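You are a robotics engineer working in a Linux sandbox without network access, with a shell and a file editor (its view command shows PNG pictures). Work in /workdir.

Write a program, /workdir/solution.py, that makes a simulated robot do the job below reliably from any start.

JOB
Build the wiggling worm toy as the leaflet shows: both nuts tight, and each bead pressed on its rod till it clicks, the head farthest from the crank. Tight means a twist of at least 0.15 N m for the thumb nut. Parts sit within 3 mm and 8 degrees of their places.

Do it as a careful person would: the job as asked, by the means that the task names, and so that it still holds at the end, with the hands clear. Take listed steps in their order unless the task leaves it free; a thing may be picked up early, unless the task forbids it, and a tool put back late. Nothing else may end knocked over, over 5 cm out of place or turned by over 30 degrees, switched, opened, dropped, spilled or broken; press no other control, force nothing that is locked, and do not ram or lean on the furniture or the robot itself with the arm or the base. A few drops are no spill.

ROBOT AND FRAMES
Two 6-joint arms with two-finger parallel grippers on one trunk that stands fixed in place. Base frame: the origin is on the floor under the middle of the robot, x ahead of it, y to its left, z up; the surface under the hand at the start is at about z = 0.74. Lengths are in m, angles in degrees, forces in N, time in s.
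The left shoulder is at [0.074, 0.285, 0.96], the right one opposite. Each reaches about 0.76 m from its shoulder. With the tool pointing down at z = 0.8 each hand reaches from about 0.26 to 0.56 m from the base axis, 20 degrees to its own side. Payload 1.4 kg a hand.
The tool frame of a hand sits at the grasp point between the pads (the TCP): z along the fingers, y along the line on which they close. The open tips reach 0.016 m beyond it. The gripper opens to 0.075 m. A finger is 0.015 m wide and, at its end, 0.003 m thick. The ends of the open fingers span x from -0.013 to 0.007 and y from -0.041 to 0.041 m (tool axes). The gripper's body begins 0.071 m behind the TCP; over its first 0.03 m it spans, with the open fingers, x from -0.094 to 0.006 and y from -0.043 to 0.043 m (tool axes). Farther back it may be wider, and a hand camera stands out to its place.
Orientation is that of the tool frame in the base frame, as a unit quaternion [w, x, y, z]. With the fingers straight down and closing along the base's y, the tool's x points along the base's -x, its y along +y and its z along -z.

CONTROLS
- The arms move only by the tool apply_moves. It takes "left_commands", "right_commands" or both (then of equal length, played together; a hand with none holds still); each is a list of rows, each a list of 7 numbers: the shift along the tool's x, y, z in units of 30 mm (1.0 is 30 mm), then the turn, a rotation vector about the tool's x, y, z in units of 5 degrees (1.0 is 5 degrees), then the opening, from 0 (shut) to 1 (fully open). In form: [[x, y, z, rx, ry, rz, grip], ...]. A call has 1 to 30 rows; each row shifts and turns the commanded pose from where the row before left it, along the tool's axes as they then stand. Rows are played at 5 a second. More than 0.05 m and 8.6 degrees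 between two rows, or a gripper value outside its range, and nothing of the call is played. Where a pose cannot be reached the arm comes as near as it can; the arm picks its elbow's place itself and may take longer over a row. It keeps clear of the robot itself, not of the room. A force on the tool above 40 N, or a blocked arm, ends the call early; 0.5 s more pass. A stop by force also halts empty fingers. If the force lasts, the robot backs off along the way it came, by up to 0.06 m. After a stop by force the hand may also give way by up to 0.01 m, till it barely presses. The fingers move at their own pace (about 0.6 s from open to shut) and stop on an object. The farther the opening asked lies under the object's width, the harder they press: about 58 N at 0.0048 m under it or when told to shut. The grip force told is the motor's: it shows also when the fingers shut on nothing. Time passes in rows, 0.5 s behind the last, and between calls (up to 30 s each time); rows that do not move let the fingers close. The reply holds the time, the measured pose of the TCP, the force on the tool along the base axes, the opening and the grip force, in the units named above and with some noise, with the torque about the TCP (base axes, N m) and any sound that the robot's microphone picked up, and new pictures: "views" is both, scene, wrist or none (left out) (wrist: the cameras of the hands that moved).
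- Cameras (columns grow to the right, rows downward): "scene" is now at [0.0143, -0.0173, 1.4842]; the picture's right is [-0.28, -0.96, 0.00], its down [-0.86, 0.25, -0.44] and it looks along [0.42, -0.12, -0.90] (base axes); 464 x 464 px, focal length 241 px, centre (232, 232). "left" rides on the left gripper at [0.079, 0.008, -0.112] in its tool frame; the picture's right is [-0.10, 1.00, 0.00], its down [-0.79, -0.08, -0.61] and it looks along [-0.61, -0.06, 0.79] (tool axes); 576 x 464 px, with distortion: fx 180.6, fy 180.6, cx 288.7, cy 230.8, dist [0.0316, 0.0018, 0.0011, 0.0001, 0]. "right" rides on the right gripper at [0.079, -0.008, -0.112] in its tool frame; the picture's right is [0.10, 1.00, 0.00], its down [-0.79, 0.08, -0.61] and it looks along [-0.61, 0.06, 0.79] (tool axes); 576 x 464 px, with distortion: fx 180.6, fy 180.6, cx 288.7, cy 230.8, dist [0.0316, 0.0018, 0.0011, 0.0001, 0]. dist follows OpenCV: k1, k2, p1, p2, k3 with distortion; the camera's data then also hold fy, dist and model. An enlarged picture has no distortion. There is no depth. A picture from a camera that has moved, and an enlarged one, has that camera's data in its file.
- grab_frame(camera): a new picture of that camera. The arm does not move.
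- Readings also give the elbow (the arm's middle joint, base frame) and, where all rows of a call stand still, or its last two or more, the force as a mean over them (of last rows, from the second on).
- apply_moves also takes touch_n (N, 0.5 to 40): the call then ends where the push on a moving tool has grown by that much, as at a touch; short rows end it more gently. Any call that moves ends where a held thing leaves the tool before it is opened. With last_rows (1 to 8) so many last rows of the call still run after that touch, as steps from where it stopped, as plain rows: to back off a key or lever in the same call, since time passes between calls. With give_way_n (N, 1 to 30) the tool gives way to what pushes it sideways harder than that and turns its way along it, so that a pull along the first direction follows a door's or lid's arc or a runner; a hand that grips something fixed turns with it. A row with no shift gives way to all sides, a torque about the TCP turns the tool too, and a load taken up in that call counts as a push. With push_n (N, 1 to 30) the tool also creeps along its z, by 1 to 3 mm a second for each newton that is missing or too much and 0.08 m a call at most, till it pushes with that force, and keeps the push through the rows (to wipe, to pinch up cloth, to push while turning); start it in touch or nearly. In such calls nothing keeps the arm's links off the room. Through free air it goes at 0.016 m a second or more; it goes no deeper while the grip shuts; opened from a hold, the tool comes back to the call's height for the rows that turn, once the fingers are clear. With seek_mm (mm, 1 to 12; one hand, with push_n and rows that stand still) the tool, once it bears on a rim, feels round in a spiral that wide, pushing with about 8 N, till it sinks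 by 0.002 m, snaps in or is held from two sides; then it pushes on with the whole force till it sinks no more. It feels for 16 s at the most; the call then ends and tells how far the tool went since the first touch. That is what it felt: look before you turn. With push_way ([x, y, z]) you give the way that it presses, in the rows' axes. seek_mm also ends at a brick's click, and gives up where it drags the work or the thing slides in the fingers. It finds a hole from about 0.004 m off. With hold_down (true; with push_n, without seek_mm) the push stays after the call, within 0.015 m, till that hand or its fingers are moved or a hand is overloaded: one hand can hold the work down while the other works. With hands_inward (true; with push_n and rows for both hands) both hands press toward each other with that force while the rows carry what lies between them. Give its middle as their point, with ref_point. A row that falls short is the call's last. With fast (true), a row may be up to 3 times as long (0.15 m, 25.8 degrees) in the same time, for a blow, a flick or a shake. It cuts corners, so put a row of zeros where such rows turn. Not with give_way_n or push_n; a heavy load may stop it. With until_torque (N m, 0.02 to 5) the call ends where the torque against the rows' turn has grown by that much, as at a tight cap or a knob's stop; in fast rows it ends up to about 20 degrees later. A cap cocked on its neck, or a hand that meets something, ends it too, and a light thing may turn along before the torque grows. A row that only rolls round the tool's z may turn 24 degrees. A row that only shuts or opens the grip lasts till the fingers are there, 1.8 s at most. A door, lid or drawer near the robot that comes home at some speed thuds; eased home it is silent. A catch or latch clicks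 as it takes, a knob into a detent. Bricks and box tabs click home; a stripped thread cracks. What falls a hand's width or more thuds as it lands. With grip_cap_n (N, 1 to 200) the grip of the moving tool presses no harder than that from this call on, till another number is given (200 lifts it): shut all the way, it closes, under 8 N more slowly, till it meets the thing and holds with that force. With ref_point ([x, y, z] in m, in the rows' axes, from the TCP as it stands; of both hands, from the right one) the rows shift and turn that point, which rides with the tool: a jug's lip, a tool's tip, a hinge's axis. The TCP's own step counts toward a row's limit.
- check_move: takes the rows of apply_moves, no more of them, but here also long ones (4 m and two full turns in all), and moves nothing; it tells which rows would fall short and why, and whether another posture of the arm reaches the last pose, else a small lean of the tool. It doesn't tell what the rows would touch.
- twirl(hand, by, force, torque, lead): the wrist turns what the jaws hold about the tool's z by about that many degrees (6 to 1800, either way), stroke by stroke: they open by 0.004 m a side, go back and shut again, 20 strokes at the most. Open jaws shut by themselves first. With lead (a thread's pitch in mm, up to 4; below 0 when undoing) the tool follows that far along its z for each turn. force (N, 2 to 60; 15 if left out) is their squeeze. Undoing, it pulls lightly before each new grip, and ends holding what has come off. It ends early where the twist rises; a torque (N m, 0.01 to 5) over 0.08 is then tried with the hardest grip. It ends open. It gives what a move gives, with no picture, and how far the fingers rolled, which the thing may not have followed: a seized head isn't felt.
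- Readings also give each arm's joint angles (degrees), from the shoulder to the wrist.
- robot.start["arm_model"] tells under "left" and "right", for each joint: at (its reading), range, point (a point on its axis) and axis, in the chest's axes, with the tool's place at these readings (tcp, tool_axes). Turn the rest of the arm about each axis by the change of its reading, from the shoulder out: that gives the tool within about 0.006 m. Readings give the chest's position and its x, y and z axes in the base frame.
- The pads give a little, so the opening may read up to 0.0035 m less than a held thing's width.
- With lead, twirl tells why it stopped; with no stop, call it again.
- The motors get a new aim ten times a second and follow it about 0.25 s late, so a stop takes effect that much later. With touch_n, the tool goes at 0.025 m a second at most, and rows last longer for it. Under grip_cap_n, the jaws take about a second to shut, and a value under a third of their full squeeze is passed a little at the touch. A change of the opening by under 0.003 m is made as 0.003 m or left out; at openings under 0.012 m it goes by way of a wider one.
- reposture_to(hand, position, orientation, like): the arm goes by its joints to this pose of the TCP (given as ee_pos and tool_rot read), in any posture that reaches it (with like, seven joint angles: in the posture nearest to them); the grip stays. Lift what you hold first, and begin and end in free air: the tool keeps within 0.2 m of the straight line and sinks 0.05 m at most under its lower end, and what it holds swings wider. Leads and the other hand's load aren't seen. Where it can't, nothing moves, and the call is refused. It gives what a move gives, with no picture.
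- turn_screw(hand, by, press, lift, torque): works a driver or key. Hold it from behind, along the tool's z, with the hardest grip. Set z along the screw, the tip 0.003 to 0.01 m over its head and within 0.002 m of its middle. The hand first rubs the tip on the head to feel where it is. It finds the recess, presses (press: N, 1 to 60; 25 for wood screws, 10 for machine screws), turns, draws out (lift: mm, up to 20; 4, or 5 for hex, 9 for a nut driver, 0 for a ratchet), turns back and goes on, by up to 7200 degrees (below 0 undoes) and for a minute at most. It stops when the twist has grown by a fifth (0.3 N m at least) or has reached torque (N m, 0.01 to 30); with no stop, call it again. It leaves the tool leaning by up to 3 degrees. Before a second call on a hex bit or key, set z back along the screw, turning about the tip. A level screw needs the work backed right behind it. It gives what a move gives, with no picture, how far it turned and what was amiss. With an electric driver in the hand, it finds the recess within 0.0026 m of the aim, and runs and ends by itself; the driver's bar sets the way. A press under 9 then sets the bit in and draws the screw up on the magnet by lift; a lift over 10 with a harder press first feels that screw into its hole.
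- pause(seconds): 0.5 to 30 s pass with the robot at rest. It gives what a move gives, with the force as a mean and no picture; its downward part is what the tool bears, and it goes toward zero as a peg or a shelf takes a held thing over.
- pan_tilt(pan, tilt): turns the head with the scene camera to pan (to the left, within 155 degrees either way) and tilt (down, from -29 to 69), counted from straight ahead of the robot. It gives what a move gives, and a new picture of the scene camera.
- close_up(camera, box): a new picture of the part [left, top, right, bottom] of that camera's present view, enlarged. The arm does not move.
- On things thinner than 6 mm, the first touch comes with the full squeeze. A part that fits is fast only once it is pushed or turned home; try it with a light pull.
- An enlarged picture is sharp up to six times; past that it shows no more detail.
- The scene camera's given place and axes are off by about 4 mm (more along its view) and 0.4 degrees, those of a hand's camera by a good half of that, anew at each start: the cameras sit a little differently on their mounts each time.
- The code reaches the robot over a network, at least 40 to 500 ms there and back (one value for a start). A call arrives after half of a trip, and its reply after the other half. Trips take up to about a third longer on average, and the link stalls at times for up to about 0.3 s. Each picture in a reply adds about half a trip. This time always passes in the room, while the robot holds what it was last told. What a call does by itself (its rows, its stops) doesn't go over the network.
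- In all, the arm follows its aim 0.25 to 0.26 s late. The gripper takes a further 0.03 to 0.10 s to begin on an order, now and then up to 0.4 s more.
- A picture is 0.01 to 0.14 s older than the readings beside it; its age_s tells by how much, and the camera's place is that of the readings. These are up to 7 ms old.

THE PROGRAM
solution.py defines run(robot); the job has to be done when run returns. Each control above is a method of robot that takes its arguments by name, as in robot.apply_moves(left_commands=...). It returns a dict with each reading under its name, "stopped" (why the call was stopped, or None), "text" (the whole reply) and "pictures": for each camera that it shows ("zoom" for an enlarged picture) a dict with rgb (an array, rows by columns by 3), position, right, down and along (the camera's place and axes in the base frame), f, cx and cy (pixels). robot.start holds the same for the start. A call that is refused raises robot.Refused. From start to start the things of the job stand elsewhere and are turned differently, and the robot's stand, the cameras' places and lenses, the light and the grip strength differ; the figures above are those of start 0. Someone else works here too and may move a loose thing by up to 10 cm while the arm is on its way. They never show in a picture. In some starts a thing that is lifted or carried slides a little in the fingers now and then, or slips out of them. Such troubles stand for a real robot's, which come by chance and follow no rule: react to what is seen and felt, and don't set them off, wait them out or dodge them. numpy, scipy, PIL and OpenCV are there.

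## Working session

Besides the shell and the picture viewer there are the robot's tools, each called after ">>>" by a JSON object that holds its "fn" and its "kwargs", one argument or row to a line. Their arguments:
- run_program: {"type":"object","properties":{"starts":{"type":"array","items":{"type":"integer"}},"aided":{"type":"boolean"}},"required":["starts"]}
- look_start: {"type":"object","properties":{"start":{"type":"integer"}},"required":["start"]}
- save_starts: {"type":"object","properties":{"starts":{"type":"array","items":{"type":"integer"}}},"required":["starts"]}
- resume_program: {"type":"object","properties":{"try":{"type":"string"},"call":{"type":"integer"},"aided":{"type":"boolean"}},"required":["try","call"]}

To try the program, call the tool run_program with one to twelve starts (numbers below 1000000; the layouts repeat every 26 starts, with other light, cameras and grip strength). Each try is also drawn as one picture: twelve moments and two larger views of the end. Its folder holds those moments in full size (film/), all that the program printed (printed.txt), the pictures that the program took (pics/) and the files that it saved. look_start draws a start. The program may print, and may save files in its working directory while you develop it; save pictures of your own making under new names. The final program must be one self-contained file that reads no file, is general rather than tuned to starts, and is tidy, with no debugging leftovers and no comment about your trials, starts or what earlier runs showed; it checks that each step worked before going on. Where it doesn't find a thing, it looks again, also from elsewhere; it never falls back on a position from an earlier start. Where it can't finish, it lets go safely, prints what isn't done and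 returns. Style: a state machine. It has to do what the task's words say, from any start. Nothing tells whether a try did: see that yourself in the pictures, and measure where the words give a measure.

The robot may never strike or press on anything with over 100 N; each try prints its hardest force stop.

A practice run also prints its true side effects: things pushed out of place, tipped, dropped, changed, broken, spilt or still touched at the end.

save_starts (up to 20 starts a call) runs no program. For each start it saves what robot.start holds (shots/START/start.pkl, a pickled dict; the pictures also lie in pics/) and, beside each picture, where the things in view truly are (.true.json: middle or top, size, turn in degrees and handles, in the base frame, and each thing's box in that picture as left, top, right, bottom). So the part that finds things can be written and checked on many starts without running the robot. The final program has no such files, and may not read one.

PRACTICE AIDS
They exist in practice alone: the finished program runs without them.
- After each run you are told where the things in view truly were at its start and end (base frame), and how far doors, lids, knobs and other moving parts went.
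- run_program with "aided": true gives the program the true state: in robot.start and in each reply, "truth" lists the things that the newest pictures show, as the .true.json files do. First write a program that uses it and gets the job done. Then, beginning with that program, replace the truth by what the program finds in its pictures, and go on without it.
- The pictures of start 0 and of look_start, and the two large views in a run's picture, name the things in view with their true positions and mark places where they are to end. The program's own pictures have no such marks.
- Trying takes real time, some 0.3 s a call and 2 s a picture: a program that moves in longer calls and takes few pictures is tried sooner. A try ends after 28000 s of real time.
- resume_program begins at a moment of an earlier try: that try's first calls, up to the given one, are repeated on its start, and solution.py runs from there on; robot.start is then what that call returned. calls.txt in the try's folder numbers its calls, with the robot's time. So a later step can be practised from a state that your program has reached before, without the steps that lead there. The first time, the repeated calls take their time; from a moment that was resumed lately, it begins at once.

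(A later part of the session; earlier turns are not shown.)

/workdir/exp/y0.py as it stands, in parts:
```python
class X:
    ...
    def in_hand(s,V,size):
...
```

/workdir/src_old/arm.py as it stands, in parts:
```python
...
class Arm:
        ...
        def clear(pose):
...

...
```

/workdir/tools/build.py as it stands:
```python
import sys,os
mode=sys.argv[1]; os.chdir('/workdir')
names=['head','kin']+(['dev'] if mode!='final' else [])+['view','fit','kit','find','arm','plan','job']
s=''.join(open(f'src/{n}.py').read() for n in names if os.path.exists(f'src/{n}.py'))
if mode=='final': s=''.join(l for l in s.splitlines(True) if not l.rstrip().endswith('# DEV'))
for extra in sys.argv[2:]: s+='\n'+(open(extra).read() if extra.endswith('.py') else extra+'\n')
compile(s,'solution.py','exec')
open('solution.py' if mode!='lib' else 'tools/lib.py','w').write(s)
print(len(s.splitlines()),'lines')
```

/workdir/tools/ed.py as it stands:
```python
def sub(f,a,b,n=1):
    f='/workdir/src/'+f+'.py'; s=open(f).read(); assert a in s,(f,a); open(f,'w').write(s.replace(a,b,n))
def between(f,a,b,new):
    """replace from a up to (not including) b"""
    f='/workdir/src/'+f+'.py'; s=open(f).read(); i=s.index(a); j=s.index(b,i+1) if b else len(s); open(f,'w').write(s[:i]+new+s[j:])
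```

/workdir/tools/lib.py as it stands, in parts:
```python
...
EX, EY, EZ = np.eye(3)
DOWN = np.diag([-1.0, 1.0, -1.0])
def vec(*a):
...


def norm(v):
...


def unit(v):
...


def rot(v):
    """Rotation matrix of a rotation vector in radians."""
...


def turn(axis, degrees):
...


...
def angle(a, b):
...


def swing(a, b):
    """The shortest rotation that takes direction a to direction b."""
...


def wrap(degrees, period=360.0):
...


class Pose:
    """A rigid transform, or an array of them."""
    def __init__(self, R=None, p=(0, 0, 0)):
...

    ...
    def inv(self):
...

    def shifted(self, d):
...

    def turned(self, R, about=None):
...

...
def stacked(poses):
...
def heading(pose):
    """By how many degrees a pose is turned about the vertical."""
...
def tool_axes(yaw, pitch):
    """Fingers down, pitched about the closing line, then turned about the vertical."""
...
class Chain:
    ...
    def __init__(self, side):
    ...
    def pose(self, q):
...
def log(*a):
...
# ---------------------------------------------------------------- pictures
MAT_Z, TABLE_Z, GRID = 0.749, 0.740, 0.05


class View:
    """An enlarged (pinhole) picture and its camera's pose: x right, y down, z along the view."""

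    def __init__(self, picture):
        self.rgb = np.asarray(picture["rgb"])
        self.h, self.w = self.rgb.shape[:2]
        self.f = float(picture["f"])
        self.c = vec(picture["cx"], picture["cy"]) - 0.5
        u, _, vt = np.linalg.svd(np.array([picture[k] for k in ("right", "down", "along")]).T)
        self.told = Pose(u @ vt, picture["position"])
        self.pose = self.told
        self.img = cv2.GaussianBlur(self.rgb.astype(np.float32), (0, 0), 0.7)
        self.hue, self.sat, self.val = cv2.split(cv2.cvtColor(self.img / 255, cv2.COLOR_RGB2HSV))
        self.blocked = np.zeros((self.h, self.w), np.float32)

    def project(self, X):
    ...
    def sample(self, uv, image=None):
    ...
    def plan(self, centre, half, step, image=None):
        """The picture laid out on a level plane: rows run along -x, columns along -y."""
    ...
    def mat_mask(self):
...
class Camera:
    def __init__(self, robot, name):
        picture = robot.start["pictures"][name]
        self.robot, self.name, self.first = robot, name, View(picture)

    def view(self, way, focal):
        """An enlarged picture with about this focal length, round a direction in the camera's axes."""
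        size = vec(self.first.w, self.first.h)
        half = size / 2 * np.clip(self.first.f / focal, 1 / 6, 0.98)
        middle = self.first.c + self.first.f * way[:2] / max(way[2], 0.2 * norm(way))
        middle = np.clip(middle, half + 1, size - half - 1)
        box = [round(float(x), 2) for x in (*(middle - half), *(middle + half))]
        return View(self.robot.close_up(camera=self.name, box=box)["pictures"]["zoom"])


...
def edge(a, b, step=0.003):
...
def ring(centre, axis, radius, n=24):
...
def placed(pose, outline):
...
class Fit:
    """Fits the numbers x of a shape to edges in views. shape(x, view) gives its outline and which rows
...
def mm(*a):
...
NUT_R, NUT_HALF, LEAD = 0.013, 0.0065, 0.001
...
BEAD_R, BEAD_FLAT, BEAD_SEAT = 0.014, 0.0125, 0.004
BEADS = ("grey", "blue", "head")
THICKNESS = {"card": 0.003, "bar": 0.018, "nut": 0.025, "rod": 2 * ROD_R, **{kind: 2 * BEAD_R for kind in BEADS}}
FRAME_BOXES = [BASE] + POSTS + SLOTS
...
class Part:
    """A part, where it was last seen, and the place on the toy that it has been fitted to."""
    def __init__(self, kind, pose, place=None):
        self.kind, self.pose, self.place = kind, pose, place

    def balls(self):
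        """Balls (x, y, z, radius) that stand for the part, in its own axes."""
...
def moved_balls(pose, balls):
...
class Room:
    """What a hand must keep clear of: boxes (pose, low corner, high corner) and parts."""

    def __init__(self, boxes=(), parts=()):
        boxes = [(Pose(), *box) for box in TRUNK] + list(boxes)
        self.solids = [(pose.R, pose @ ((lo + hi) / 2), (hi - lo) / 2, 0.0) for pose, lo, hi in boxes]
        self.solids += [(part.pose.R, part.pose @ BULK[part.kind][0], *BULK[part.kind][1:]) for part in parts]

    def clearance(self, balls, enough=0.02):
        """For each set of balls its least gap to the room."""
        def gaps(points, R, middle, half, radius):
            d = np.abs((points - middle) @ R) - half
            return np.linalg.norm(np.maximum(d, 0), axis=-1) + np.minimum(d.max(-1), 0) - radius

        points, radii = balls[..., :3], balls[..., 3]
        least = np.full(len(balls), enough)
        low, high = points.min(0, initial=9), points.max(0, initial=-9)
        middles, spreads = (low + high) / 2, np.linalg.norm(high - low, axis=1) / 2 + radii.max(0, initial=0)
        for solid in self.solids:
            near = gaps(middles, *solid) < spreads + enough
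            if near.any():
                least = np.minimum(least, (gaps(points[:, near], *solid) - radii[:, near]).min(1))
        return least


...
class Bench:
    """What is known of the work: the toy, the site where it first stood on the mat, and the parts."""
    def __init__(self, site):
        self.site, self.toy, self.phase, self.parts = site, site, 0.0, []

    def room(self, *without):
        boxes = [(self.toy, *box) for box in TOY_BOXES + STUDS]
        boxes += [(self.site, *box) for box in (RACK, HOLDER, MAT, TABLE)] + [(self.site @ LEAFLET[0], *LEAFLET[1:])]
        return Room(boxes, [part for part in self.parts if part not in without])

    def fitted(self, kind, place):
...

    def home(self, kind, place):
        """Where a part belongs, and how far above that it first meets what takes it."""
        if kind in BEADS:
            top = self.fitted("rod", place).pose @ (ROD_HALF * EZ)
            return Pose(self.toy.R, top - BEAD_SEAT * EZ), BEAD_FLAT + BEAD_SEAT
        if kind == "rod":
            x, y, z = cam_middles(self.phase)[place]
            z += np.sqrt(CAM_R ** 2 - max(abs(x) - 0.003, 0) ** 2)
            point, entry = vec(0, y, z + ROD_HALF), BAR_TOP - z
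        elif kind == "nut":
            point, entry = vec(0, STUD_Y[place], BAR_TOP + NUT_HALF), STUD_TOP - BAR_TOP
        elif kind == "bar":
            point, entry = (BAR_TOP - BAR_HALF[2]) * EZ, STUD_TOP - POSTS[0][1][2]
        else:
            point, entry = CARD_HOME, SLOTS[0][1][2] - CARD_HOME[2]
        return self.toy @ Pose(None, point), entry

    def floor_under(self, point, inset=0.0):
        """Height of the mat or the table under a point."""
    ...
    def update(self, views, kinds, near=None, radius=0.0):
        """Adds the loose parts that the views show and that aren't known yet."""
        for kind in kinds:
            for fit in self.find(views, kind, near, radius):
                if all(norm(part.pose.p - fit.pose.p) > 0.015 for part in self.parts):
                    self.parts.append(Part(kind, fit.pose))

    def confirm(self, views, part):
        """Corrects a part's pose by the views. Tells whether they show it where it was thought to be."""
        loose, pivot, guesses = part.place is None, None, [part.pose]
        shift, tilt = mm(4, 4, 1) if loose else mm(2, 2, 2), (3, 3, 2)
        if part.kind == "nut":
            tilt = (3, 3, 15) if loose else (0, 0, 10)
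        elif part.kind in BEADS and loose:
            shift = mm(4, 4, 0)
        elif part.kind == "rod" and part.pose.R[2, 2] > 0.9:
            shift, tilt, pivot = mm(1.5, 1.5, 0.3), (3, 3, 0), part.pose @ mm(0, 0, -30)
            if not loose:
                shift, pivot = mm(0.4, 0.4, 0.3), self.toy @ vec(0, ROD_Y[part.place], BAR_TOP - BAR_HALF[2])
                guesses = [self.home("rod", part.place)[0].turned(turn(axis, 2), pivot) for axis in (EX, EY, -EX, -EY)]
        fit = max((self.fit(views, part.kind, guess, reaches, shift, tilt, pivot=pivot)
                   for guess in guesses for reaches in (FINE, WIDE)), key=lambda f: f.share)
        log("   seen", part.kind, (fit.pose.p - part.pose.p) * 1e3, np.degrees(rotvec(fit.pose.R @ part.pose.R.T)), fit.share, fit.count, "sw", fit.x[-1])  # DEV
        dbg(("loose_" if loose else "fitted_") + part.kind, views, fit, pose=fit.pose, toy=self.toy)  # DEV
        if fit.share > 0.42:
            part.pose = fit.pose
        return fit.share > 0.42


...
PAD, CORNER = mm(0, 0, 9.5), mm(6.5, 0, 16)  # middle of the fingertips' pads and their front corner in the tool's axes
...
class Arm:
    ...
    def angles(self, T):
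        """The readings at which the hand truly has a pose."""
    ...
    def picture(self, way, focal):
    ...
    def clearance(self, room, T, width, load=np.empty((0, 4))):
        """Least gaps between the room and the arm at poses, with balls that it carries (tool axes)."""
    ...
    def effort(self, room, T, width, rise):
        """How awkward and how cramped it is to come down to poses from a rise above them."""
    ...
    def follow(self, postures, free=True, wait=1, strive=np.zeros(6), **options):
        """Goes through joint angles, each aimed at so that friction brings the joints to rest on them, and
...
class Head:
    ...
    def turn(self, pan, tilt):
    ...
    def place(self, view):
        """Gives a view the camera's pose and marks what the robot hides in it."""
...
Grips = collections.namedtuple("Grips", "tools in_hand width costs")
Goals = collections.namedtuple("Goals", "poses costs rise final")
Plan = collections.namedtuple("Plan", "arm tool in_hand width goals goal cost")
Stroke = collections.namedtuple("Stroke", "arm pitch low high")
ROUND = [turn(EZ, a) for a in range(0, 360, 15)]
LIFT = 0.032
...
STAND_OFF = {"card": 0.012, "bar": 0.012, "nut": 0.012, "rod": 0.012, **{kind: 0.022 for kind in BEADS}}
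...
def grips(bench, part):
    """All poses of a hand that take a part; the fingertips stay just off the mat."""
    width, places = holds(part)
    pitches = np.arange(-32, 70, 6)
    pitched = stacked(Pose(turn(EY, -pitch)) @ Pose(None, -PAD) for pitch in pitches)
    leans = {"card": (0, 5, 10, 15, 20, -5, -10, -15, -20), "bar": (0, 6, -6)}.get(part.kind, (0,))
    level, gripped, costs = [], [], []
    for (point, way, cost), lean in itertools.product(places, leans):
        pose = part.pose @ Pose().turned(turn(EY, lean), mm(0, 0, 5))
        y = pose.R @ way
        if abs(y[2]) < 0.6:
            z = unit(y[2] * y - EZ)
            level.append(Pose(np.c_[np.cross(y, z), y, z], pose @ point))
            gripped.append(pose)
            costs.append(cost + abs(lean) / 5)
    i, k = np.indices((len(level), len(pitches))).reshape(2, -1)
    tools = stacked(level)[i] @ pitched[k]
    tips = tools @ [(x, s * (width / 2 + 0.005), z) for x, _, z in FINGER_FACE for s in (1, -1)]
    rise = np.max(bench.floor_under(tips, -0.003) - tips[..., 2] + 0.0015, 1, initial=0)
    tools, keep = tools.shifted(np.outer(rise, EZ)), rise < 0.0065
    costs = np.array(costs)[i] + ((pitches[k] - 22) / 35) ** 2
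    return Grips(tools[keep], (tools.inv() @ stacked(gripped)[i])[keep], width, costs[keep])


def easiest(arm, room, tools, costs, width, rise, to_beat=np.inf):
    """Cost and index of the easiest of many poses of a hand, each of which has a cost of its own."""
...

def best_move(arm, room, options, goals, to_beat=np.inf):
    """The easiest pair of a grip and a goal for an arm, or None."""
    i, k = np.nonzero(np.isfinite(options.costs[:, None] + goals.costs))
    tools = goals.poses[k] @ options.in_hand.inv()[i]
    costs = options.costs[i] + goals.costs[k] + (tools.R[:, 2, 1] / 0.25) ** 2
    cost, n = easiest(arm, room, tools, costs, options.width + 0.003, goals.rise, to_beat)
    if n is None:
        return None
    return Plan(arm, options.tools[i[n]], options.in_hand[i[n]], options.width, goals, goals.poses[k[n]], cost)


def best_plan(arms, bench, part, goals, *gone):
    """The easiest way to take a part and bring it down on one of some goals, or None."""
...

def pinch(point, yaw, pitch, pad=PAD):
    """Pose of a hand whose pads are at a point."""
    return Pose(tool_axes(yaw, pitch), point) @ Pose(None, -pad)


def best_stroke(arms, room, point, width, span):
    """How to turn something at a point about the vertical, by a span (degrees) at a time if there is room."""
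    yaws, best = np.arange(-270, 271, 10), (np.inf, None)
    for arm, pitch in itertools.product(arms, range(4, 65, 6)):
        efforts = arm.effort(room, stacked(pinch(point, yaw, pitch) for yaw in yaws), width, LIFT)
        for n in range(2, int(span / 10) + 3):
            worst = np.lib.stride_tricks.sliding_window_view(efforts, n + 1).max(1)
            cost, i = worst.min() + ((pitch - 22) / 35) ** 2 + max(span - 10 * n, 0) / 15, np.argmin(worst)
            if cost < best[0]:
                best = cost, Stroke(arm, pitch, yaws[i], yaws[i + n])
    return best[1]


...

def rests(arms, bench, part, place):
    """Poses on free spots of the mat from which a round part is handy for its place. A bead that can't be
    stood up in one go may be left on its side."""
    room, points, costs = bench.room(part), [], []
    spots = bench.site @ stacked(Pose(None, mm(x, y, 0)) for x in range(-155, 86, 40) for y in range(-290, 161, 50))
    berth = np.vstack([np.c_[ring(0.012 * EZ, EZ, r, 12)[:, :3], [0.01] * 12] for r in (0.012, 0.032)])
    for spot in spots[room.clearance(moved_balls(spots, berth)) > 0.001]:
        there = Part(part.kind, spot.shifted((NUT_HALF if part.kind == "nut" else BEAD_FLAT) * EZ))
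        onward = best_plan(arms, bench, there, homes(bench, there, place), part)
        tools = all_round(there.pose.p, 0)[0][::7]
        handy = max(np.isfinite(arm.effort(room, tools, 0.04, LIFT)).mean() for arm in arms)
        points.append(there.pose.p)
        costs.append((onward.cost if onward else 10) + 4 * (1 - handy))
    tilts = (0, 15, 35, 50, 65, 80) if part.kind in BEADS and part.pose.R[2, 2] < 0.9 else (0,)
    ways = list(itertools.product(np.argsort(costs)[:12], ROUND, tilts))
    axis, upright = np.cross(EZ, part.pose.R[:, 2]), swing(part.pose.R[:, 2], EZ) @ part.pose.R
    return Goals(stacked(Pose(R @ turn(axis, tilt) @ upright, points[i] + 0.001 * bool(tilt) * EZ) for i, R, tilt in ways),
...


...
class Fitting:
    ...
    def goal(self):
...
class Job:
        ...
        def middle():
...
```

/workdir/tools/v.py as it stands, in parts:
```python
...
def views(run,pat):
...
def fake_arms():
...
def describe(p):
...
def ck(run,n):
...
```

```bash
cd /workdir
cd tools && cat > t.py <<'E'
from v import *
import glob,os
def allviews(run,pat):
    out=[]
    for f in sorted(glob.glob(f'/workdir/runs/{run}/dbg/*{pat}*.pkl')):
        V,e=views(run,os.path.basename(f)[:-4]); V[0].c0=e['pose'].p; V[0].toy=e['toy']; out.append(V[0])
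    return out
n=3000; k=np.arange(n)+.5; z=1-2*k/n; a=np.pi*(1+5**.5)*k
W=np.c_[np.sqrt(1-z*z)*np.cos(a),np.sqrt(1-z*z)*np.sin(a),z]
def rings(view,c,ways,depth,r,img):
    u=np.cross(ways,vec(.01,.02,1)); u/=np.linalg.norm(u,axis=1,keepdims=True); v=np.cross(ways,u); a=np.arange(12)[:,None]*np.pi/6
    X=c+depth*ways[:,None]+r*(u[:,None]*np.cos(a)+v[:,None]*np.sin(a))
    return view.sample(view.project(X),img)
for run,pat in [('025_start51','bead0'),('025_start51','bead1'),('025_start35','bead1'),('025_start26','bead1'),('025_start32','bead0'),('025_start44','bead1')]:
    V=allviews(run,pat); best=[]
    for v in V:
        f=W@unit(v.pose.p-v.c0)>.3; lum=np.log(v.img.sum(2)+20)
        s=np.percentile(rings(v,v.c0,W[f],.012,.0072,lum)-rings(v,v.c0,W[f],.0115,.003,lum),20,axis=1); best.append((s.max(),W[f][s.argmax()],v))
    w=max(best,key=lambda b:b[0])[1]; U=[v for v in V if w@unit(v.pose.p-v.c0)>.45]
    def shape(x,v):
        h=rot(x[:3])@w; rows=np.vstack([ring(v.c0+x[3]*h,h,x[4],24),ring(v.c0+x[5]*h,h,x[6],24)]); return rows,np.ones(len(rows),bool)
    F=Fit(U,shape,[0,0,0,.0112,.0041,.0125,.0054],[.1,.1,.1,.001,.0005,.001,.0005],mm(1,.7,.5,.3))
    h=rot(F.x[:3])@w
    print(run,pat,vec(*[b[0] for b in best]),len(U),F.x[3:]*1e3,round(F.share,2),'tilt',round(angle(h,-EZ),1))
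for run,pat,yaw in [('025_start30','bead1',-49),('025_start43','bead2',-133)]:
    V=allviews(run,pat)
    def shape(x,v):
        R=[];S=[]
        for s in(1,-1):
            h=turn(EZ,x[0]+s*x[1])@turn(EY,-x[2])@EX; R+= [ring(v.c0+x[3]*h,h,x[4],16),ring(v.c0+x[5]*h,h,x[6],16)]; S+=[h@unit(v.pose.p-v.c0)>.45]*32
        return np.vstack(R),np.array(S)
    F=Fit(V,shape,[yaw,24,22,.0148,.0017,.0144,.0037],[5,5,5,.001,.0004,.001,.0004],mm(1.2,1,.7,.5,.3))
    print(run,F.x[:3],F.x[3:]*1e3,F.share,F.count)
E
python3 t.py
```

```text
025_start51 bead0 [0.94 0.08 0.42] 2 [11.17  4.27 12.44  5.48] 0.88 tilt 142.3
025_start51 bead1 [0.9  0.08 0.51] 2 [11.16  4.26 12.42  5.48] 0.89 tilt 142.9
025_start35 bead1 [0.99 1.34 0.97 0.74] 4 [11.05  4.25 12.28  5.49] 0.82 tilt 179.9
025_start26 bead1 [ 0.5   0.83 -0.    0.01] 2 [11.12  4.18 12.4   5.44] 0.89 tilt 117.2
025_start32 bead0 [1.   0.54] 2 [11.13  4.24 12.38  5.48] 0.91 tilt 116.8
025_start44 bead1 [0.62 0.97 0.  ] 2 [11.07  4.23 12.34  5.5 ] 0.91 tilt 142.8
025_start30 [-49.  24.  22.] [14.8  1.7 14.4  3.7] 0.0 0
025_start43 [-133.08   25.57   18.77] [14.44  1.68 14.28  3.78] 0.1640625 21
```

```bash
cd /workdir/tools && sed -i "s/'bead1',-49/'bead1',-139/; s/'bead2',-133/'bead2',-223/" t.py && python3 t.py | tail -2; cat >> v.py <<'E'
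import os
def allviews(run,pat):
    out=[]
    for f in sorted(glob.glob(f'/workdir/runs/{run}/dbg/*{pat}*.pkl')):
        V,e=views(run,os.path.basename(f)[:-4]); V[0].c0=e['pose'].p; V[0].toy=e['toy']; out.append(V[0])
    return out
E
ls /workdir/runs/024_start12/ /workdir/runs/024_start12/film
```

```text
025_start30 [-139.02   20.89   18.23] [15.05  1.62 14.43  3.88] 0.890625 114
025_start43 [-223.75   23.41   22.32] [14.77  2.61 14.48  3.27] 0.4296875 55
/workdir/runs/024_start12/:
calls.txt
ck
dbg
film
film.png
log.txt
printed.txt
solution.py

/workdir/runs/024_start12/film:
00_0s.png
01_55s.png
02_109s.png
03_187s.png
04_289s.png
05_460s.png
06_638s.png
07_831s.png
08_1026s.png
09_1274s.png
10_1567s.png
11_1897s.png
```

View /workdir/runs/024_start12/film.png

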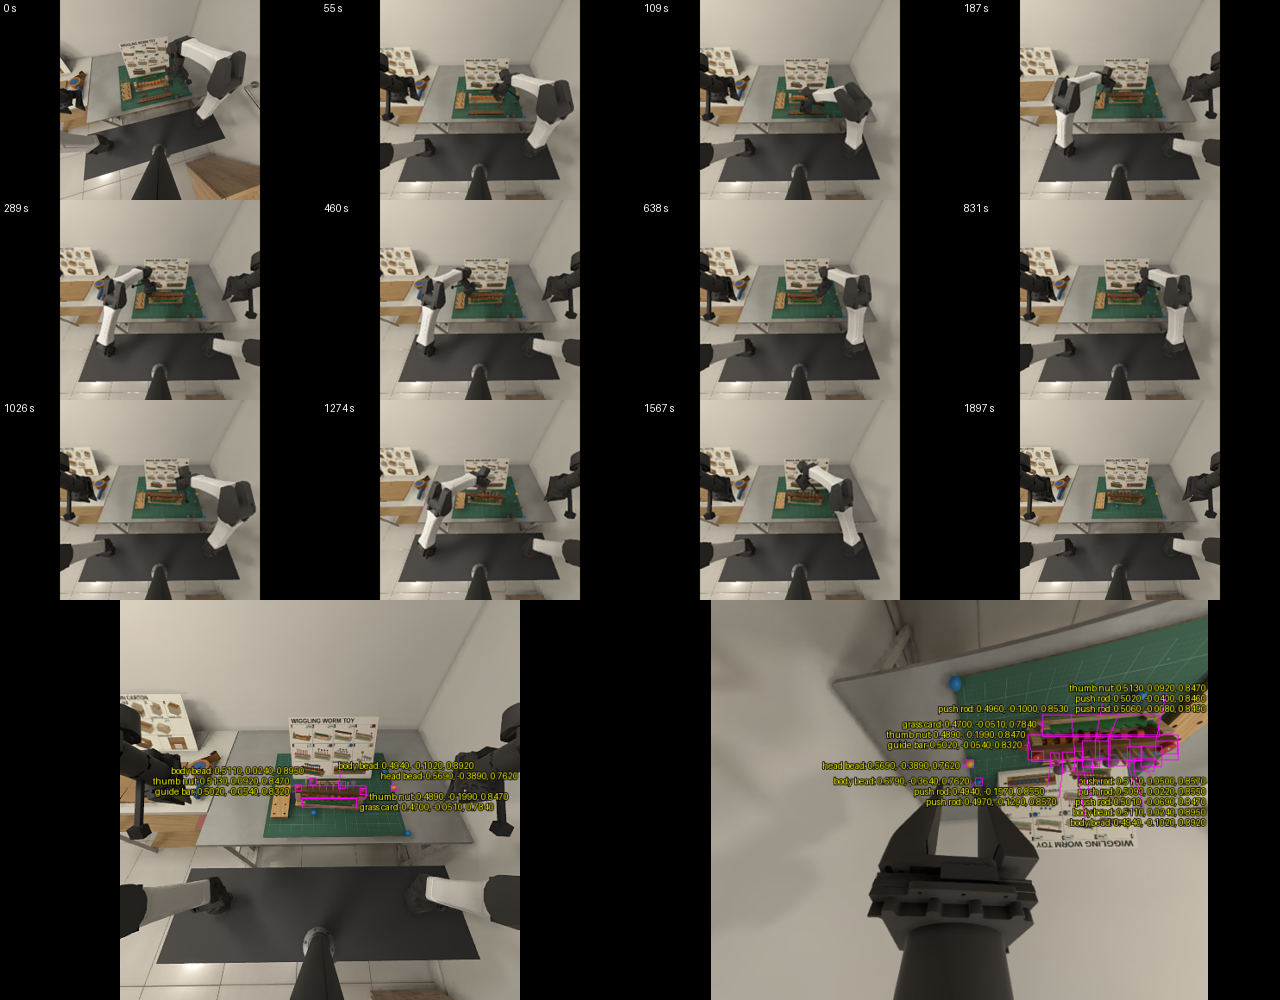

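```bash
cd /workdir && cp -r src src_025 && sed -i "s/'kit','find'/'kit','bead','find'/" tools/build.py && cat > src/bead.py <<'E'


# ---------------------------------------------------------------- which way a bead lies
# A bead's hole opens along its -z, and the head looks along its -x. Rings on a bead: how far out, and radius.
BORE, MOUTH, PUPIL, WHITE = mm(11.15, 4.25), mm(12.4, 5.48), mm(15.05, 1.62), mm(14.43, 3.88)
EYES = np.array([turn(EZ, side) @ turn(EY, 18.2) @ -EX for side in (20.9, -20.9)])


def spread_ways(n):
    """Directions spread evenly all round."""
    z, a = np.linspace(-1, 1, n + 2)[1:-1], np.arange(n) * np.pi * (3 - np.sqrt(5))
    return np.c_[np.sqrt(1 - z * z) * np.cos(a), np.sqrt(1 - z * z) * np.sin(a), z]


def shown(view, middle, ways, least):
    """Which directions from a bead's middle face the camera by a least cosine, with no finger in between."""
    free = view.sample(view.project(middle + BEAD_R * ways), view.blocked) < 0.5
    return free & (ways @ unit(view.pose.p - middle) > least)


def on_rings(view, image, middle, ways, out, radius):
    """Samples of an image on a ring round each of many directions from a bead's middle."""
    u = np.cross(ways, EZ)
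    u /= np.linalg.norm(u, axis=1, keepdims=True)
    a = np.arange(12)[:, None] * np.pi / 6
    spokes = u[:, None] * np.cos(a) + np.cross(ways, u)[:, None] * np.sin(a)
    return view.sample(view.project(middle + out * ways[:, None] + radius * spokes), image)


def fit_marks(view, guess, ways, rings):
    """A bead's pose from rings round some of its own directions, or None where the view doesn't bear them out."""
    rows = np.vstack([ring(out * way, way, radius, 20) for way in ways for out, radius in rings])

    def shape(x, _):
        return placed(guess.turned(rot(x)), rows), np.repeat(shown(view, guess.p, ways @ guess.R.T, 0.28), 40)

    fit = Fit([view], shape, 0 * EZ, [0.08] * 3, mm(1.2, 0.8, 0.5, 0.4))
    log("   marks", np.degrees(fit.x), fit.share, fit.count)  # DEV
    return guess.turned(rot(fit.x)) if fit.share > 0.5 else None


def pose_by_hole(view, middle):
    """A bead's pose, if a view shows its hole."""
    ways, tone = spread_ways(3000), np.log(view.img.sum(2) + 20)
    ways = ways[shown(view, middle, ways, 0.3)]
    around, within = (on_rings(view, tone, middle, ways, *size) for size in (mm(12, 7.2), mm(11.5, 3)))
    darker = np.sort(around - within, 1)[:, 2]
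    log("   hole", darker.max(initial=0))  # DEV
    if darker.max(initial=0) < 0.15:
        return None
    return fit_marks(view, Pose(swing(-EZ, ways[np.argmax(darker)]), middle), -EZ[None], (BORE, MOUTH))


def pose_by_eyes(view, middle):
    """The pose of the head as it stands upright, if a view shows an eye."""
    spins = np.array([turn(EZ, yaw) @ turn(EY, nod) for yaw in range(0, 360, 2) for nod in (-6, -3, 0, 3, 6)])
    votes = np.zeros(len(spins))
    for ways in (spins @ eye for eye in EYES):
        pupil = on_rings(view, view.val, middle, ways, PUPIL[0], 0.0006).mean(1)
        white, tint = (on_rings(view, image, middle, ways, WHITE[0], 0.0028) for image in (view.val, view.sat))
        likeness = np.mean(tint < 0.5, 1) * np.clip(1.2 - pupil / (np.median(white, 1) + 0.01), 0, 1)
        votes += shown(view, middle, ways, 0.35) * (likeness - 0.3)
    log("   eyes", votes.max())  # DEV
    if votes.max() < 0.15:
        return None
    return fit_marks(view, Pose(spins[np.argmax(votes)], middle), EYES, (PUPIL, WHITE))
E
cd tools && python3 - <<'E'
from ed import *
sub('view','''    def __init__(self, picture):
        self.rgb = np.asarray(picture["rgb"])
''','''    def __init__(self, picture, gain=1.0):
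        self.rgb = np.clip(np.asarray(picture["rgb"]) * gain + 0.5, 0, 255).astype(np.uint8)
''')
sub('view','''MAT_Z, TABLE_Z, GRID = 0.749, 0.740, 0.05
''','''MAT_Z, TABLE_Z, GRID = 0.749, 0.740, 0.05
WARM_WHITE = vec(1.07, 1, 0.93)  # the tint that grey things are given, whatever a camera's colour cast
''')
sub('view','''        self.robot, self.name, self.first = robot, name, View(picture)
''','''        self.robot, self.name, self.first = robot, name, View(picture)
        grey = self.first.img[(self.first.val > 0.15) & (self.first.val < 0.92) & ~self.first.mat_mask()] + 0.1
        self.gain = WARM_WHITE / np.median(grey / grey[:, 1:2], 0)
''')
sub('view','''box=box)["pictures"]["zoom"])''','''box=box)["pictures"]["zoom"], self.gain)''')
E
cd .. && python3 tools/build.py lib && cd tools && cat > t.py <<'E'
from v import *
import lib
L=[]; lib.log=lambda *a:L.append(a)
for run in sorted(glob.glob('/workdir/runs/025*')):
    run=os.path.basename(run)
    T={l.split()[3]:l[l.index('{'):].strip() for l in open(f'/workdir/runs/{run}/log.txt') if 'BEAD' in l}
    for k in T:
        o=[]
        for v in allviews(run,'bead'+k):
            L.clear(); p=pose_by_hole(v,v.c0); s=f"{L[0][1]:.2f}"+(f"/{L[1][2]:.2f}" if len(L)>1 else '')+(f"={angle(p.R[:,2],EZ):.0f}@{np.degrees(np.arctan2(p.R[1,2],p.R[0,2])):.0f}" if p else '')
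            L.clear(); p=pose_by_eyes(v,v.c0); s+=(f" E{L[0][1]:.2f}/{L[1][2]:.2f}" if len(L)>1 else '')+(f"={wrap(heading(p)-90):.0f}" if p else '')
            o.append(s)
        print(run[-2:],k,T[k].replace("'",''),' | '.join(o))
for f in sorted(glob.glob('/workdir/runs/024*/dbg/*loose_[gb][rl]*')):
    V,e=views(f.split('/')[-3],os.path.basename(f)[:-4]); L.clear(); p=pose_by_hole(V[-1],e['pose'].p); print(round(L[0][1],2),bool(p),end='; ')
E
python3 t.py
```

```text
2080 lines
26 0 {yaw: 78.0, tilt: 0}) 0.03 | 0.04 E0.18/0.33 | 0.03
26 1 {yaw: 133.0, tilt: 116}) 0.50/0.85=117@61 | 0.82/1.00=117@61 | 0.00 | 0.01
28 0 {yaw: -90.0, tilt: 0}) 0.04 | 0.06 | 0.05 | 0.02
28 1 {yaw: -39.0, tilt: 142}) 0.61/0.80=143@80 | 0.99/0.93=142@80 | 0.02 E0.70/0.95=134
30 0 {yaw: 120.0, tilt: 116}) 1.03/0.72=117@48 | 0.91/0.90=117@47 | 0.02
30 1 {yaw: -49.0, tilt: 0}) 0.02 E1.35/0.91=-49 | 0.08 E1.33/0.94=-49 | 0.00
32 0 {yaw: -167.0, tilt: 116}) 1.00/0.90=117@-24 | 0.54/0.93=116@-24
34 0 {yaw: 164.0, tilt: 116}) 0.58/0.57=117@91 | 0.74/0.82=118@92 | 0.00
34 1 {yaw: 111.0, tilt: 0}) 0.01 | 0.28/0.38
35 0 {yaw: 53.0, tilt: 0}) 0.03 E0.31/0.28 | 0.08 | 0.01 E0.24/0.38
35 1 {yaw: -144.0, tilt: 180}) 0.96/0.88=179@-166 | 1.35/0.95=180@81 | 1.01/0.25 | 0.73/0.88=179@-86
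35 2 {yaw: 110.0, tilt: 14}) 0.04 | 0.04 | 0.00
35 3 {yaw: 171.0, tilt: 80}) 0.01 | 0.23/0.93=81@89 | 0.02
42 0 {yaw: -79.0, tilt: 116}) 0.88/0.95=117@-44 | 0.01 | 0.70/0.95=116@-44 E0.55/0.82=79
43 0 {yaw: -133.0, tilt: 0}) 0.59/0.72=143@99 | 1.20/0.95=142@98 | 1.04/0.75=142@99 | 0.00
43 1 {yaw: 8.0, tilt: 0}) 0.03 | 0.09 | 0.02
43 2 {yaw: -133.0, tilt: 0}) 0.00 E1.40/0.99=-133 | 0.03 E0.17/0.40 | 0.00 E1.36/0.97=-134
44 0 {yaw: -8.0, tilt: 0}) 0.03 | 0.07 E0.24/0.40 | 0.00
44 1 {yaw: 140.0, tilt: 142}) 0.61/0.78=143@79 | 0.95/1.00=143@79 | 0.02
51 0 {yaw: -115.0, tilt: 142}) 0.92/0.78=142@-93 | 0.07 | 0.42/1.00=142@-93
51 1 {yaw: -179.0, tilt: 142}) 0.88/0.78=143@-90 E0.60/0.95=1 | 0.08 E1.33/0.91=1 | 0.51/1.00=143@-90
51 2 {yaw: -115.0, tilt: 142}) 0.04 E0.44/0.65=-170 | 0.08 E0.17/0.50
0.04 False; 0.18 False; 0.03 False; 0.04 False; 0.03 False; 0.01 False; 
```

```bash
cd /workdir/tools && python3 - <<'E'
from ed import *
sub('bead','votes.max() < 0.15','votes.max() < 0.35')
sub('bead','fit.share > 0.5 else','fit.share > 0.55 else')
# kit
sub('kit','''THICKNESS = {''','''ROUND_KINDS = ("nut",) + BEADS
STEPS = ([("card", 0), ("bar", 0), ("nut", 0), ("nut", 1)] + [("rod", i) for i in range(7, -1, -1)]
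         + [("grey", i) for i in (1, 3, 5, 7)] + [("blue", i) for i in (2, 4, 6)] + [("head", 0)])
THICKNESS = {''')
sub('kit','''        self.kind, self.pose, self.place = kind, pose, place
''','''        self.kind, self.pose, self.place = kind, pose, place
        self.maybe_tipped, self.bad_grips = kind in BEADS, []
''')
sub('kit','''    """What a hand must keep clear of: boxes (pose, low corner, high corner) and parts."""

    def __init__(self, boxes=(), parts=()):
        boxes =''','''    """What a hand must keep clear of, by a margin: boxes (pose, low corner, high corner) and parts."""

    def __init__(self, boxes=(), parts=(), margin=0.0):
        self.margin = margin
        boxes =''')
sub('kit','points, radii = balls[..., :3], balls[..., 3]','points, radii = balls[..., :3], balls[..., 3] + self.margin')
# find
sub('find','''        self.site, self.toy, self.phase, self.parts = site, site, 0.0, []

    def room(self, *without):''','''        self.site, self.toy, self.phase, self.parts = site, site, 0.0, []
        self.empty_spots = []  # where a part seemed to be, but a close look showed none

    def room(self, *without, margin=0.0):''')
sub('find','if part not in without])','if part not in without], margin)')
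sub('find','''    def home(self, kind, place):''','''    def missing(self):
        """The kinds of which fewer parts are known than the toy needs."""
        return list(collections.Counter(kind for kind, _ in STEPS) - collections.Counter(part.kind for part in self.parts))

    def is_ready(self, part):
        """Whether a loose part can go straight to its place. A bead has to stand on its flat, on the mat."""
        standing = part.pose.R[2, 2] > 0.99 and self.floor_under(part.pose.p, 0.003) == MAT_Z
        return part.kind not in BEADS or (standing and not part.maybe_tipped)

    def home(self, kind, place):''')
sub('find','''                if all(norm(part.pose.p - fit.pose.p) > 0.015 for part in self.parts):
''','''                if all(norm(p - fit.pose.p) > 0.015 for p in [part.pose.p for part in self.parts] + self.empty_spots):
''')
sub('find','''        if fit.share > 0.42:
            part.pose = fit.pose
        return fit.share > 0.42''','''        if fit.share < 0.42:
            return False
        part.pose = fit.pose
        return True''')
# plan
sub('plan','''Stroke = collections.namedtuple("Stroke", "arm pitch low high")
''','')
sub('plan','''    costs = np.array(costs)[i] + ((pitches[k] - 22) / 35) ** 2
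''','''    costs = np.array(costs)[i] + ((pitches[k] - 22) / 35) ** 2
    for R in part.bad_grips:
        costs += 2 * np.exp(-4 * np.sum((tools.R - R) ** 2, (1, 2)))
''')
sub('plan','''def best_stroke(''','''class Stroke(collections.namedtuple("Stroke", "arm pitch low high")):
    """The yaws between which an arm can turn something about the vertical."""

    def pose(self, point, yaw):
        return pinch(point, yaw, self.pitch)

    def sweep(self, point, start, end, **options):
        yaws = np.linspace(start, end, int(abs(end - start) / 8.1) + 2)[1:]
        return self.arm.follow([self.arm.angles(self.pose(point, yaw)) for yaw in yaws], **options)


def best_stroke(''')
between('plan','    tilts = (0, 15, 35',None,'''    tilts = (0, 12, 72, 80, 90, 108, 116) if part.kind in BEADS and part.pose.R[2, 2] < 0.9 else (0,)
    tilts = [tilt for tilt in tilts if tilt <= max(angle(part.pose.R[:, 2], EZ) - 20, 0)]
    ways = list(itertools.product(np.argsort(costs)[:12], ROUND, tilts))
    upright = swing(part.pose.R[:, 2], EZ) @ part.pose.R
    axes = [R[:, 0] for R in ROUND[::2]] if part.pose.R[2, 2] < -0.95 else [np.cross(EZ, part.pose.R[:, 2])]
    if len(axes) > 1:
        uprights = [swing(R[:, 2], EZ) @ R for R in (turn(axis, -180) @ part.pose.R for axis in axes)]
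    else:
        uprights = [upright]
    poses = [Pose(R @ turn(axis, tilt) @ level, points[i] + 0.001 * bool(tilt) * EZ)
             for axis, level in zip(axes, uprights) for i, R, tilt in ways]
    costs = [costs[i] + abs(wrap(tilt, 39.5)) / 8 + 8 * (tilt > 20) + 8 * (tilt > 95) for i, _, tilt in ways]
    return Goals(stacked(poses), np.tile(costs, len(axes)), LIFT, False)
''')
E
cat > t.py <<'E'
from v import *
import time
import lib; lib.log=lambda *a:None
j=ck('024_start12',1066); A=fake_arms(); b0=j.bench
for x,y in [(.36,-.063),(.41,.037),(.41,-.113),(.46,-.063),(.51,-.113),(.51,.087),(.56,-.063),(.56,-.013)]:
    b=Bench(Pose(None,(x,y,MAT_Z)))
    for k,p in STEPS: b.parts.append(Part(k,b.home(k,p)[0],p))
    h=b.fitted('head',0); out=[]
    for up in(0,.003):
        s=best_stroke(A,b.room(h,b.fitted('rod',0)),h.pose.p+up*EZ,.036,70); out.append(s and (s.arm.side[0],s.pitch,s.low,s.high))
    b.parts.remove(h)
    for pos,tilt,az in [((-14,-387),116,61),((115,-383),142,80),((122,-374),116,-24),((-188,-395),116,91),((-182,-378),180,0),((1,-405),80,89),((-127,-365),142,-93),((-208,-168),0,0)]:
        p=Part('head',Pose(turn(EZ,az)@turn(EY,tilt-.3*(tilt>170)),b.site@mm(*pos,4))); b.parts.append(p); seq=''
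        for it in range(4):
            t=time.time(); pl=best_plan(A,b,p,rests(A,b,p,0))
            if not pl: seq+='X'; break
            a=angle(pl.goal.R[:,2],EZ); seq+=f'>{a:.0f}'
            if a<20: break
            p.pose=pl.goal.turned(turn(np.cross(EZ,pl.goal.R[:,2]),(80 if a<98 else 116)-a))
        b.parts.remove(p); out.append(f'{tilt}{seq}')
    print(x,y,out,round(time.time()-t,1))
E
cd .. && python3 tools/build.py lib && cd tools && python3 t.py
```

```text
2116 linesbash:  5104 Killed                     python3 t.py
```

```bash
cd /workdir/tools && python3 - <<'E'
from ed import *
sub('plan','''Goals = collections.namedtuple("Goals", "poses costs rise final")
Plan = collections.namedtuple("Plan", "arm tool in_hand width goals goal cost")
''','''Plan = collections.namedtuple("Plan", "arm tool in_hand width goal is_home cost")
''')
between('plan','def best_move(','def pinch(','''def best_way_home(arm, room, bench, part, place, options, to_beat=np.inf):
    """The easiest pair of a grip and a pose in which a part is right at its place, or None."""
    home, entry = bench.home(part.kind, place)
    spins = ROUND[::12] if part.kind in ("card", "bar") else ROUND
    if part.kind in ("nut", "rod", "bar") and part.pose.R[2, 2] < 0.6:
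        spins = spins + [R @ DOWN for R in spins]
    goals = home @ stacked(map(Pose, spins))
    i, k = np.nonzero(np.isfinite(options.costs[:, None] + np.zeros(len(spins))))
    tools = goals[k] @ options.in_hand.inv()[i]
    costs = options.costs[i] + (tools.R[:, 2, 1] / 0.25) ** 2 + 10 * np.maximum(tools.R[:, 2, 2] + 0.45, 0)
    cost, n = easiest(arm, room, tools, costs, options.width + 0.003, entry + STAND_OFF[part.kind], to_beat)
    if n is None:
        return None
    return Plan(arm, options.tools[i[n]], options.in_hand[i[n]], options.width, goals[k[n]], True, cost)


def arm_grips(arm, room, options):
    return options._replace(costs=options.costs + arm.effort(room, options.tools, options.width + 0.012, LIFT))


def best_plan(arms, bench, part, place, *gone):
    """The easiest way to take a part and bring it to its place, or None."""
    room, options, best = bench.room(part, *gone), grips(bench, part), None
    for arm in arms:
        to_beat = best.cost if best else np.inf
        best = best_way_home(arm, room, bench, part, place, arm_grips(arm, room, options), to_beat) or best
    return best


''')
between('plan','def rests(',None,'''def free_spots(arms, bench, part, place):
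    """Free spots of the mat for a round part, and how hard it is to get it from each to its place."""
    spots = bench.site @ stacked(Pose(None, mm(x, y, 0)) for x in range(-155, 86, 40) for y in range(-290, 161, 50))
    berth = np.vstack([np.c_[ring(0.012 * EZ, EZ, r, 12)[:, :3], [0.01] * 12] for r in (0.012, 0.032)])
    spots = spots[bench.room(part).clearance(moved_balls(spots, berth)) > 0.001]
    spots = spots.shifted((NUT_HALF if part.kind == "nut" else BEAD_FLAT) * EZ)
    plans = [best_plan(arms, bench, Part(part.kind, spot), place, part) for spot in spots]
    return spots.p, vec(*(plan.cost if plan else 10 for plan in plans))


def best_rest(arms, bench, part, place):
    """The easiest way to move a round part to a spot from where it is handy for its place, or None.
    A bead that can't be stood up in one go is left on its side, where the hand has room to tip it further."""
    room, options, best = bench.room(part), grips(bench, part), None
    points, onward = free_spots(arms, bench, part, place)
    points, onward, tipped = np.repeat(points, len(ROUND), 0), np.repeat(onward, len(ROUND)), angle(part.pose.R[:, 2], EZ)
    stable = vec(*(tilt for tilt in BEAD_RESTS if tilt <= max(tipped - 20, 0)))

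    def at_spots(pitch):
        R = np.resize(ROUND, (len(points), 3, 3)) @ tool_axes(0, pitch)
        return Pose(R, np.maximum(points, (-9, -9, MAT_Z + 0.011))) @ Pose(None, -PAD)

    for arm in arms:
        taking, costs, width = arm_grips(arm, room, options).costs, onward, options.width + 0.012
        if tipped > 100:
            costs = np.minimum(sum(arm.effort(room, at_spots(pitch), width, LIFT) for pitch in (-26, 44)), 10)
        for pitch in range(-32, 57, 4):
            cost, n = easiest(arm, room, at_spots(pitch), costs, width, LIFT)
            if n is None:
                continue
            R = at_spots(pitch).R[n] @ options.in_hand.R
            tilts = np.degrees(np.arccos(np.clip(R[:, 2, 2:], -1, 1)))
            totals = cost + taking + np.min(((tilts - stable) / 7) ** 2 + stable / 8, 1)
            i = np.argmin(totals)
            if totals[i] < (best.cost if best else np.inf):
                goal = Pose(R[i], points[n] + 0.001 * (tilts[i] > 5) * EZ)
                best = Plan(arm, options.tools[i], options.in_hand[i], options.width, goal, False, totals[i])
    return best
''')
sub('kit','''BEADS = ("grey"''','''BEAD_RESTS = (0, 80, 116)  # tilts at which a bead lies still
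BEADS = ("grey"''')
E
sed -i 's/best_plan(A,b,p,rests(A,b,p,0))/best_rest(A,b,p,0)/' t.py; cd .. && python3 tools/build.py lib && cd tools && (ulimit -v 3000000; python3 t.py)
```

```text
2128 linesTraceback (most recent call last):
  File "/workdir/tools/t.py", line 4, in <module>
    j=ck('024_start12',1066); A=fake_arms(); b0=j.bench
  File "/workdir/tools/v.py", line 42, in ck
    return U(open(f'/workdir/runs/{run}/ck/{n}.pkl','rb')).load()
           ~~~~~~~~~~~~~~~~~~~~~~~~~~~~~~~~~~~~~~~~~~~~~~~~~~~~^^
  File "/workdir/tools/v.py", line 41, in find_class
    def find_class(s,m,n): return getattr(lib,n) if hasattr(lib,n) and not m.startswith(('numpy','collections','builtins')) else super().find_class(m,n)
                                                                                                                                 ~~~~~~~~~~~~~~~~~~^^^^^
ModuleNotFoundError: No module named '<run_path>'
```

```bash
cd /workdir/tools && sed -i "s/^j=ck.*/A=fake_arms()/" t.py && (ulimit -v 3000000; python3 t.py)
```

```text
Still running in the background as job /tmp/bash_jobs.1000/9d57e06897b5 (pid 5145).
```

```bash
kill -- -$(cat /tmp/bash_jobs.1000/9d57e06897b5/pid); cd /workdir/tools; cp t.py t_rest.py; cat > t.py <<'E'
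from v import *
import time,cProfile,pstats
import lib; lib.log=lambda *a:None
A=fake_arms()
b=Bench(Pose(None,(.51,-.113,MAT_Z)))
for k,p in STEPS[:-1]: b.parts.append(Part(k,b.home(k,p)[0],p))
p=Part('head',Pose(None,b.site@mm(-100,-200,12.5))); b.parts.append(p)
t=time.time(); pl=best_plan(A,b,p,0); print(time.time()-t,describe(pl))
cProfile.run('pl=best_rest(A,b,p,0)','/tmp/prof'); pstats.Stats('/tmp/prof').sort_stats('cumtime').print_stats(14)
E
timeout 200 python3 t.py | cut -c1-150
```

```text
0.23802542686462402 r1.2/28
Sun Jan  3 07:31:00 2027    /tmp/prof

         1617019 function calls in 12.353 seconds

   Ordered by: cumulative time
   List reduced from 162 to 14 due to restriction <14>

   ncalls  tottime  percall  cumtime  percall filename:lineno(function)
        1    0.000    0.000   12.353   12.353 {built-in method builtins.exec}
        1    0.000    0.000   12.353   12.353 <string>:1(<module>)
        1    0.006    0.006   12.353   12.353 /workdir/tools/lib.py:1655(best_rest)
      165    0.019    0.000   10.639    0.064 /workdir/tools/lib.py:1342(effort)
      660    0.018    0.000   10.416    0.016 /workdir/tools/lib.py:1337(clearance)
      661    1.004    0.002    9.981    0.015 /workdir/tools/lib.py:756(clearance)
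    40455    2.117    0.000    8.552    0.000 /workdir/tools/lib.py:758(gaps)
        1    0.001    0.001    7.715    7.715 /workdir/tools/lib.py:1645(free_spots)
       34    0.013    0.000    7.709    0.227 /workdir/tools/lib.py:1590(best_plan)
   125426    6.544    0.000    6.544    0.000 {method 'reduce' of 'numpy.ufunc' objects}
      114    0.008    0.000    5.802    0.051 /workdir/tools/lib.py:1556(easiest)
       70    0.001    0.000    5.666    0.081 /workdir/tools/lib.py:1586(arm_grips)
    41777    0.015    0.000    4.414    0.000 {method 'max' of 'numpy.ndarray' objects}
```

```bash
cd /workdir/tools && python3 - <<'E'
from ed import *
sub('kit','''            d = np.abs((points - middle) @ R) - half
            return np.linalg.norm(np.maximum(d, 0), axis=-1) + np.minimum(d.max(-1), 0) - radius
''','''            d = np.abs(R.T @ points.reshape(-1, 3).T - (middle @ R)[:, None]) - half[:, None]
            outside = np.sqrt(np.sum(np.maximum(d, 0) ** 2, 0))
            return (outside + np.minimum(d.max(0), 0) - radius).reshape(points.shape[:-1])
''')
sub('plan','for x in range(-155, 86, 40) for y in range(-290, 161, 50))','for x in range(-155, 86, 60) for y in range(-290, 161, 50))')
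E
cd .. && python3 tools/build.py lib && cd tools; timeout 200 python3 t.py | cut -c1-150 | head -20; (ulimit -v 3000000; timeout 500 python3 -u t_rest.py)
```

```text
2129 lines
0.12810945510864258 r1.2/28
Sun Jan  3 07:31:12 2027    /tmp/prof

         1425003 function calls in 5.449 seconds

   Ordered by: cumulative time
   List reduced from 164 to 14 due to restriction <14>

   ncalls  tottime  percall  cumtime  percall filename:lineno(function)
        1    0.000    0.000    5.449    5.449 {built-in method builtins.exec}
        1    0.000    0.000    5.449    5.449 <string>:1(<module>)
        1    0.006    0.006    5.449    5.449 /workdir/tools/lib.py:1656(best_rest)
      149    0.014    0.000    3.993    0.027 /workdir/tools/lib.py:1343(effort)
      596    0.016    0.000    3.799    0.006 /workdir/tools/lib.py:1338(clearance)
        1    0.002    0.002    3.765    3.765 /workdir/tools/lib.py:1646(free_spots)
       29    0.010    0.000    3.760    0.130 /workdir/tools/lib.py:1591(best_plan)
      597    0.916    0.002    3.426    0.006 /workdir/tools/lib.py:756(clearance)
      104    0.007    0.000    2.604    0.025 /workdir/tools/lib.py:1557(easiest)
    36740    1.193    0.000    2.124    0.000 /workdir/tools/lib.py:758(gaps)
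       60    0.000    0.000    2.092    0.035 /workdir/tools/lib.py:1587(arm_grips)
0.36 -0.063 [('r', 22, 50, 120), ('r', 22, 50, 120), '116>80>2', '142>82>6', '116>82>6', '116>81>3', '180>118>82>2', '80>2', '142>80>3', '0X'] 4.2
0.41 0.037 [('l', 16, -120, -50), ('l', 16, -120, -50), '116>80>2', '142>79>13', '116>82>6', '116>80>2', '180>118>80>2', '80>2', '142>83>8', '0>0'] 5.5
0.41 -0.113 [('r', 16, 50, 120), ('r', 22, 50, 120), '116>80>2', '142>80>6', '116>82>6', '116>80>2', '180>118>80>2', '80>2', '142>80>3', '0>2'] 4.7
0.46 -0.063 [('l', 22, -110, -50), ('l', 28, -110, -50), '116>80>2', '142>79>3', '116>80>6', '116>80>2', '180>118>80>2', '80>2', '142>82>3', '0>0'] 5.4
0.51 -0.113 [('r', 34, 50, 90), ('r', 34, 50, 90), '116>81>3', '142>82>7', '116>92>7', '116>80>2', '180>118>80>2', '80>2', '142>82>3', '0>2'] 5.0
0.51 0.087 [('l', 16, -100, -50), ('l', 22, -90, -50), '116>80>2', '142>82>7', '116>86>8', '116>80>2', '180>118>80>2', '80>2', '142>81>8', '0>2'] 5.2
```

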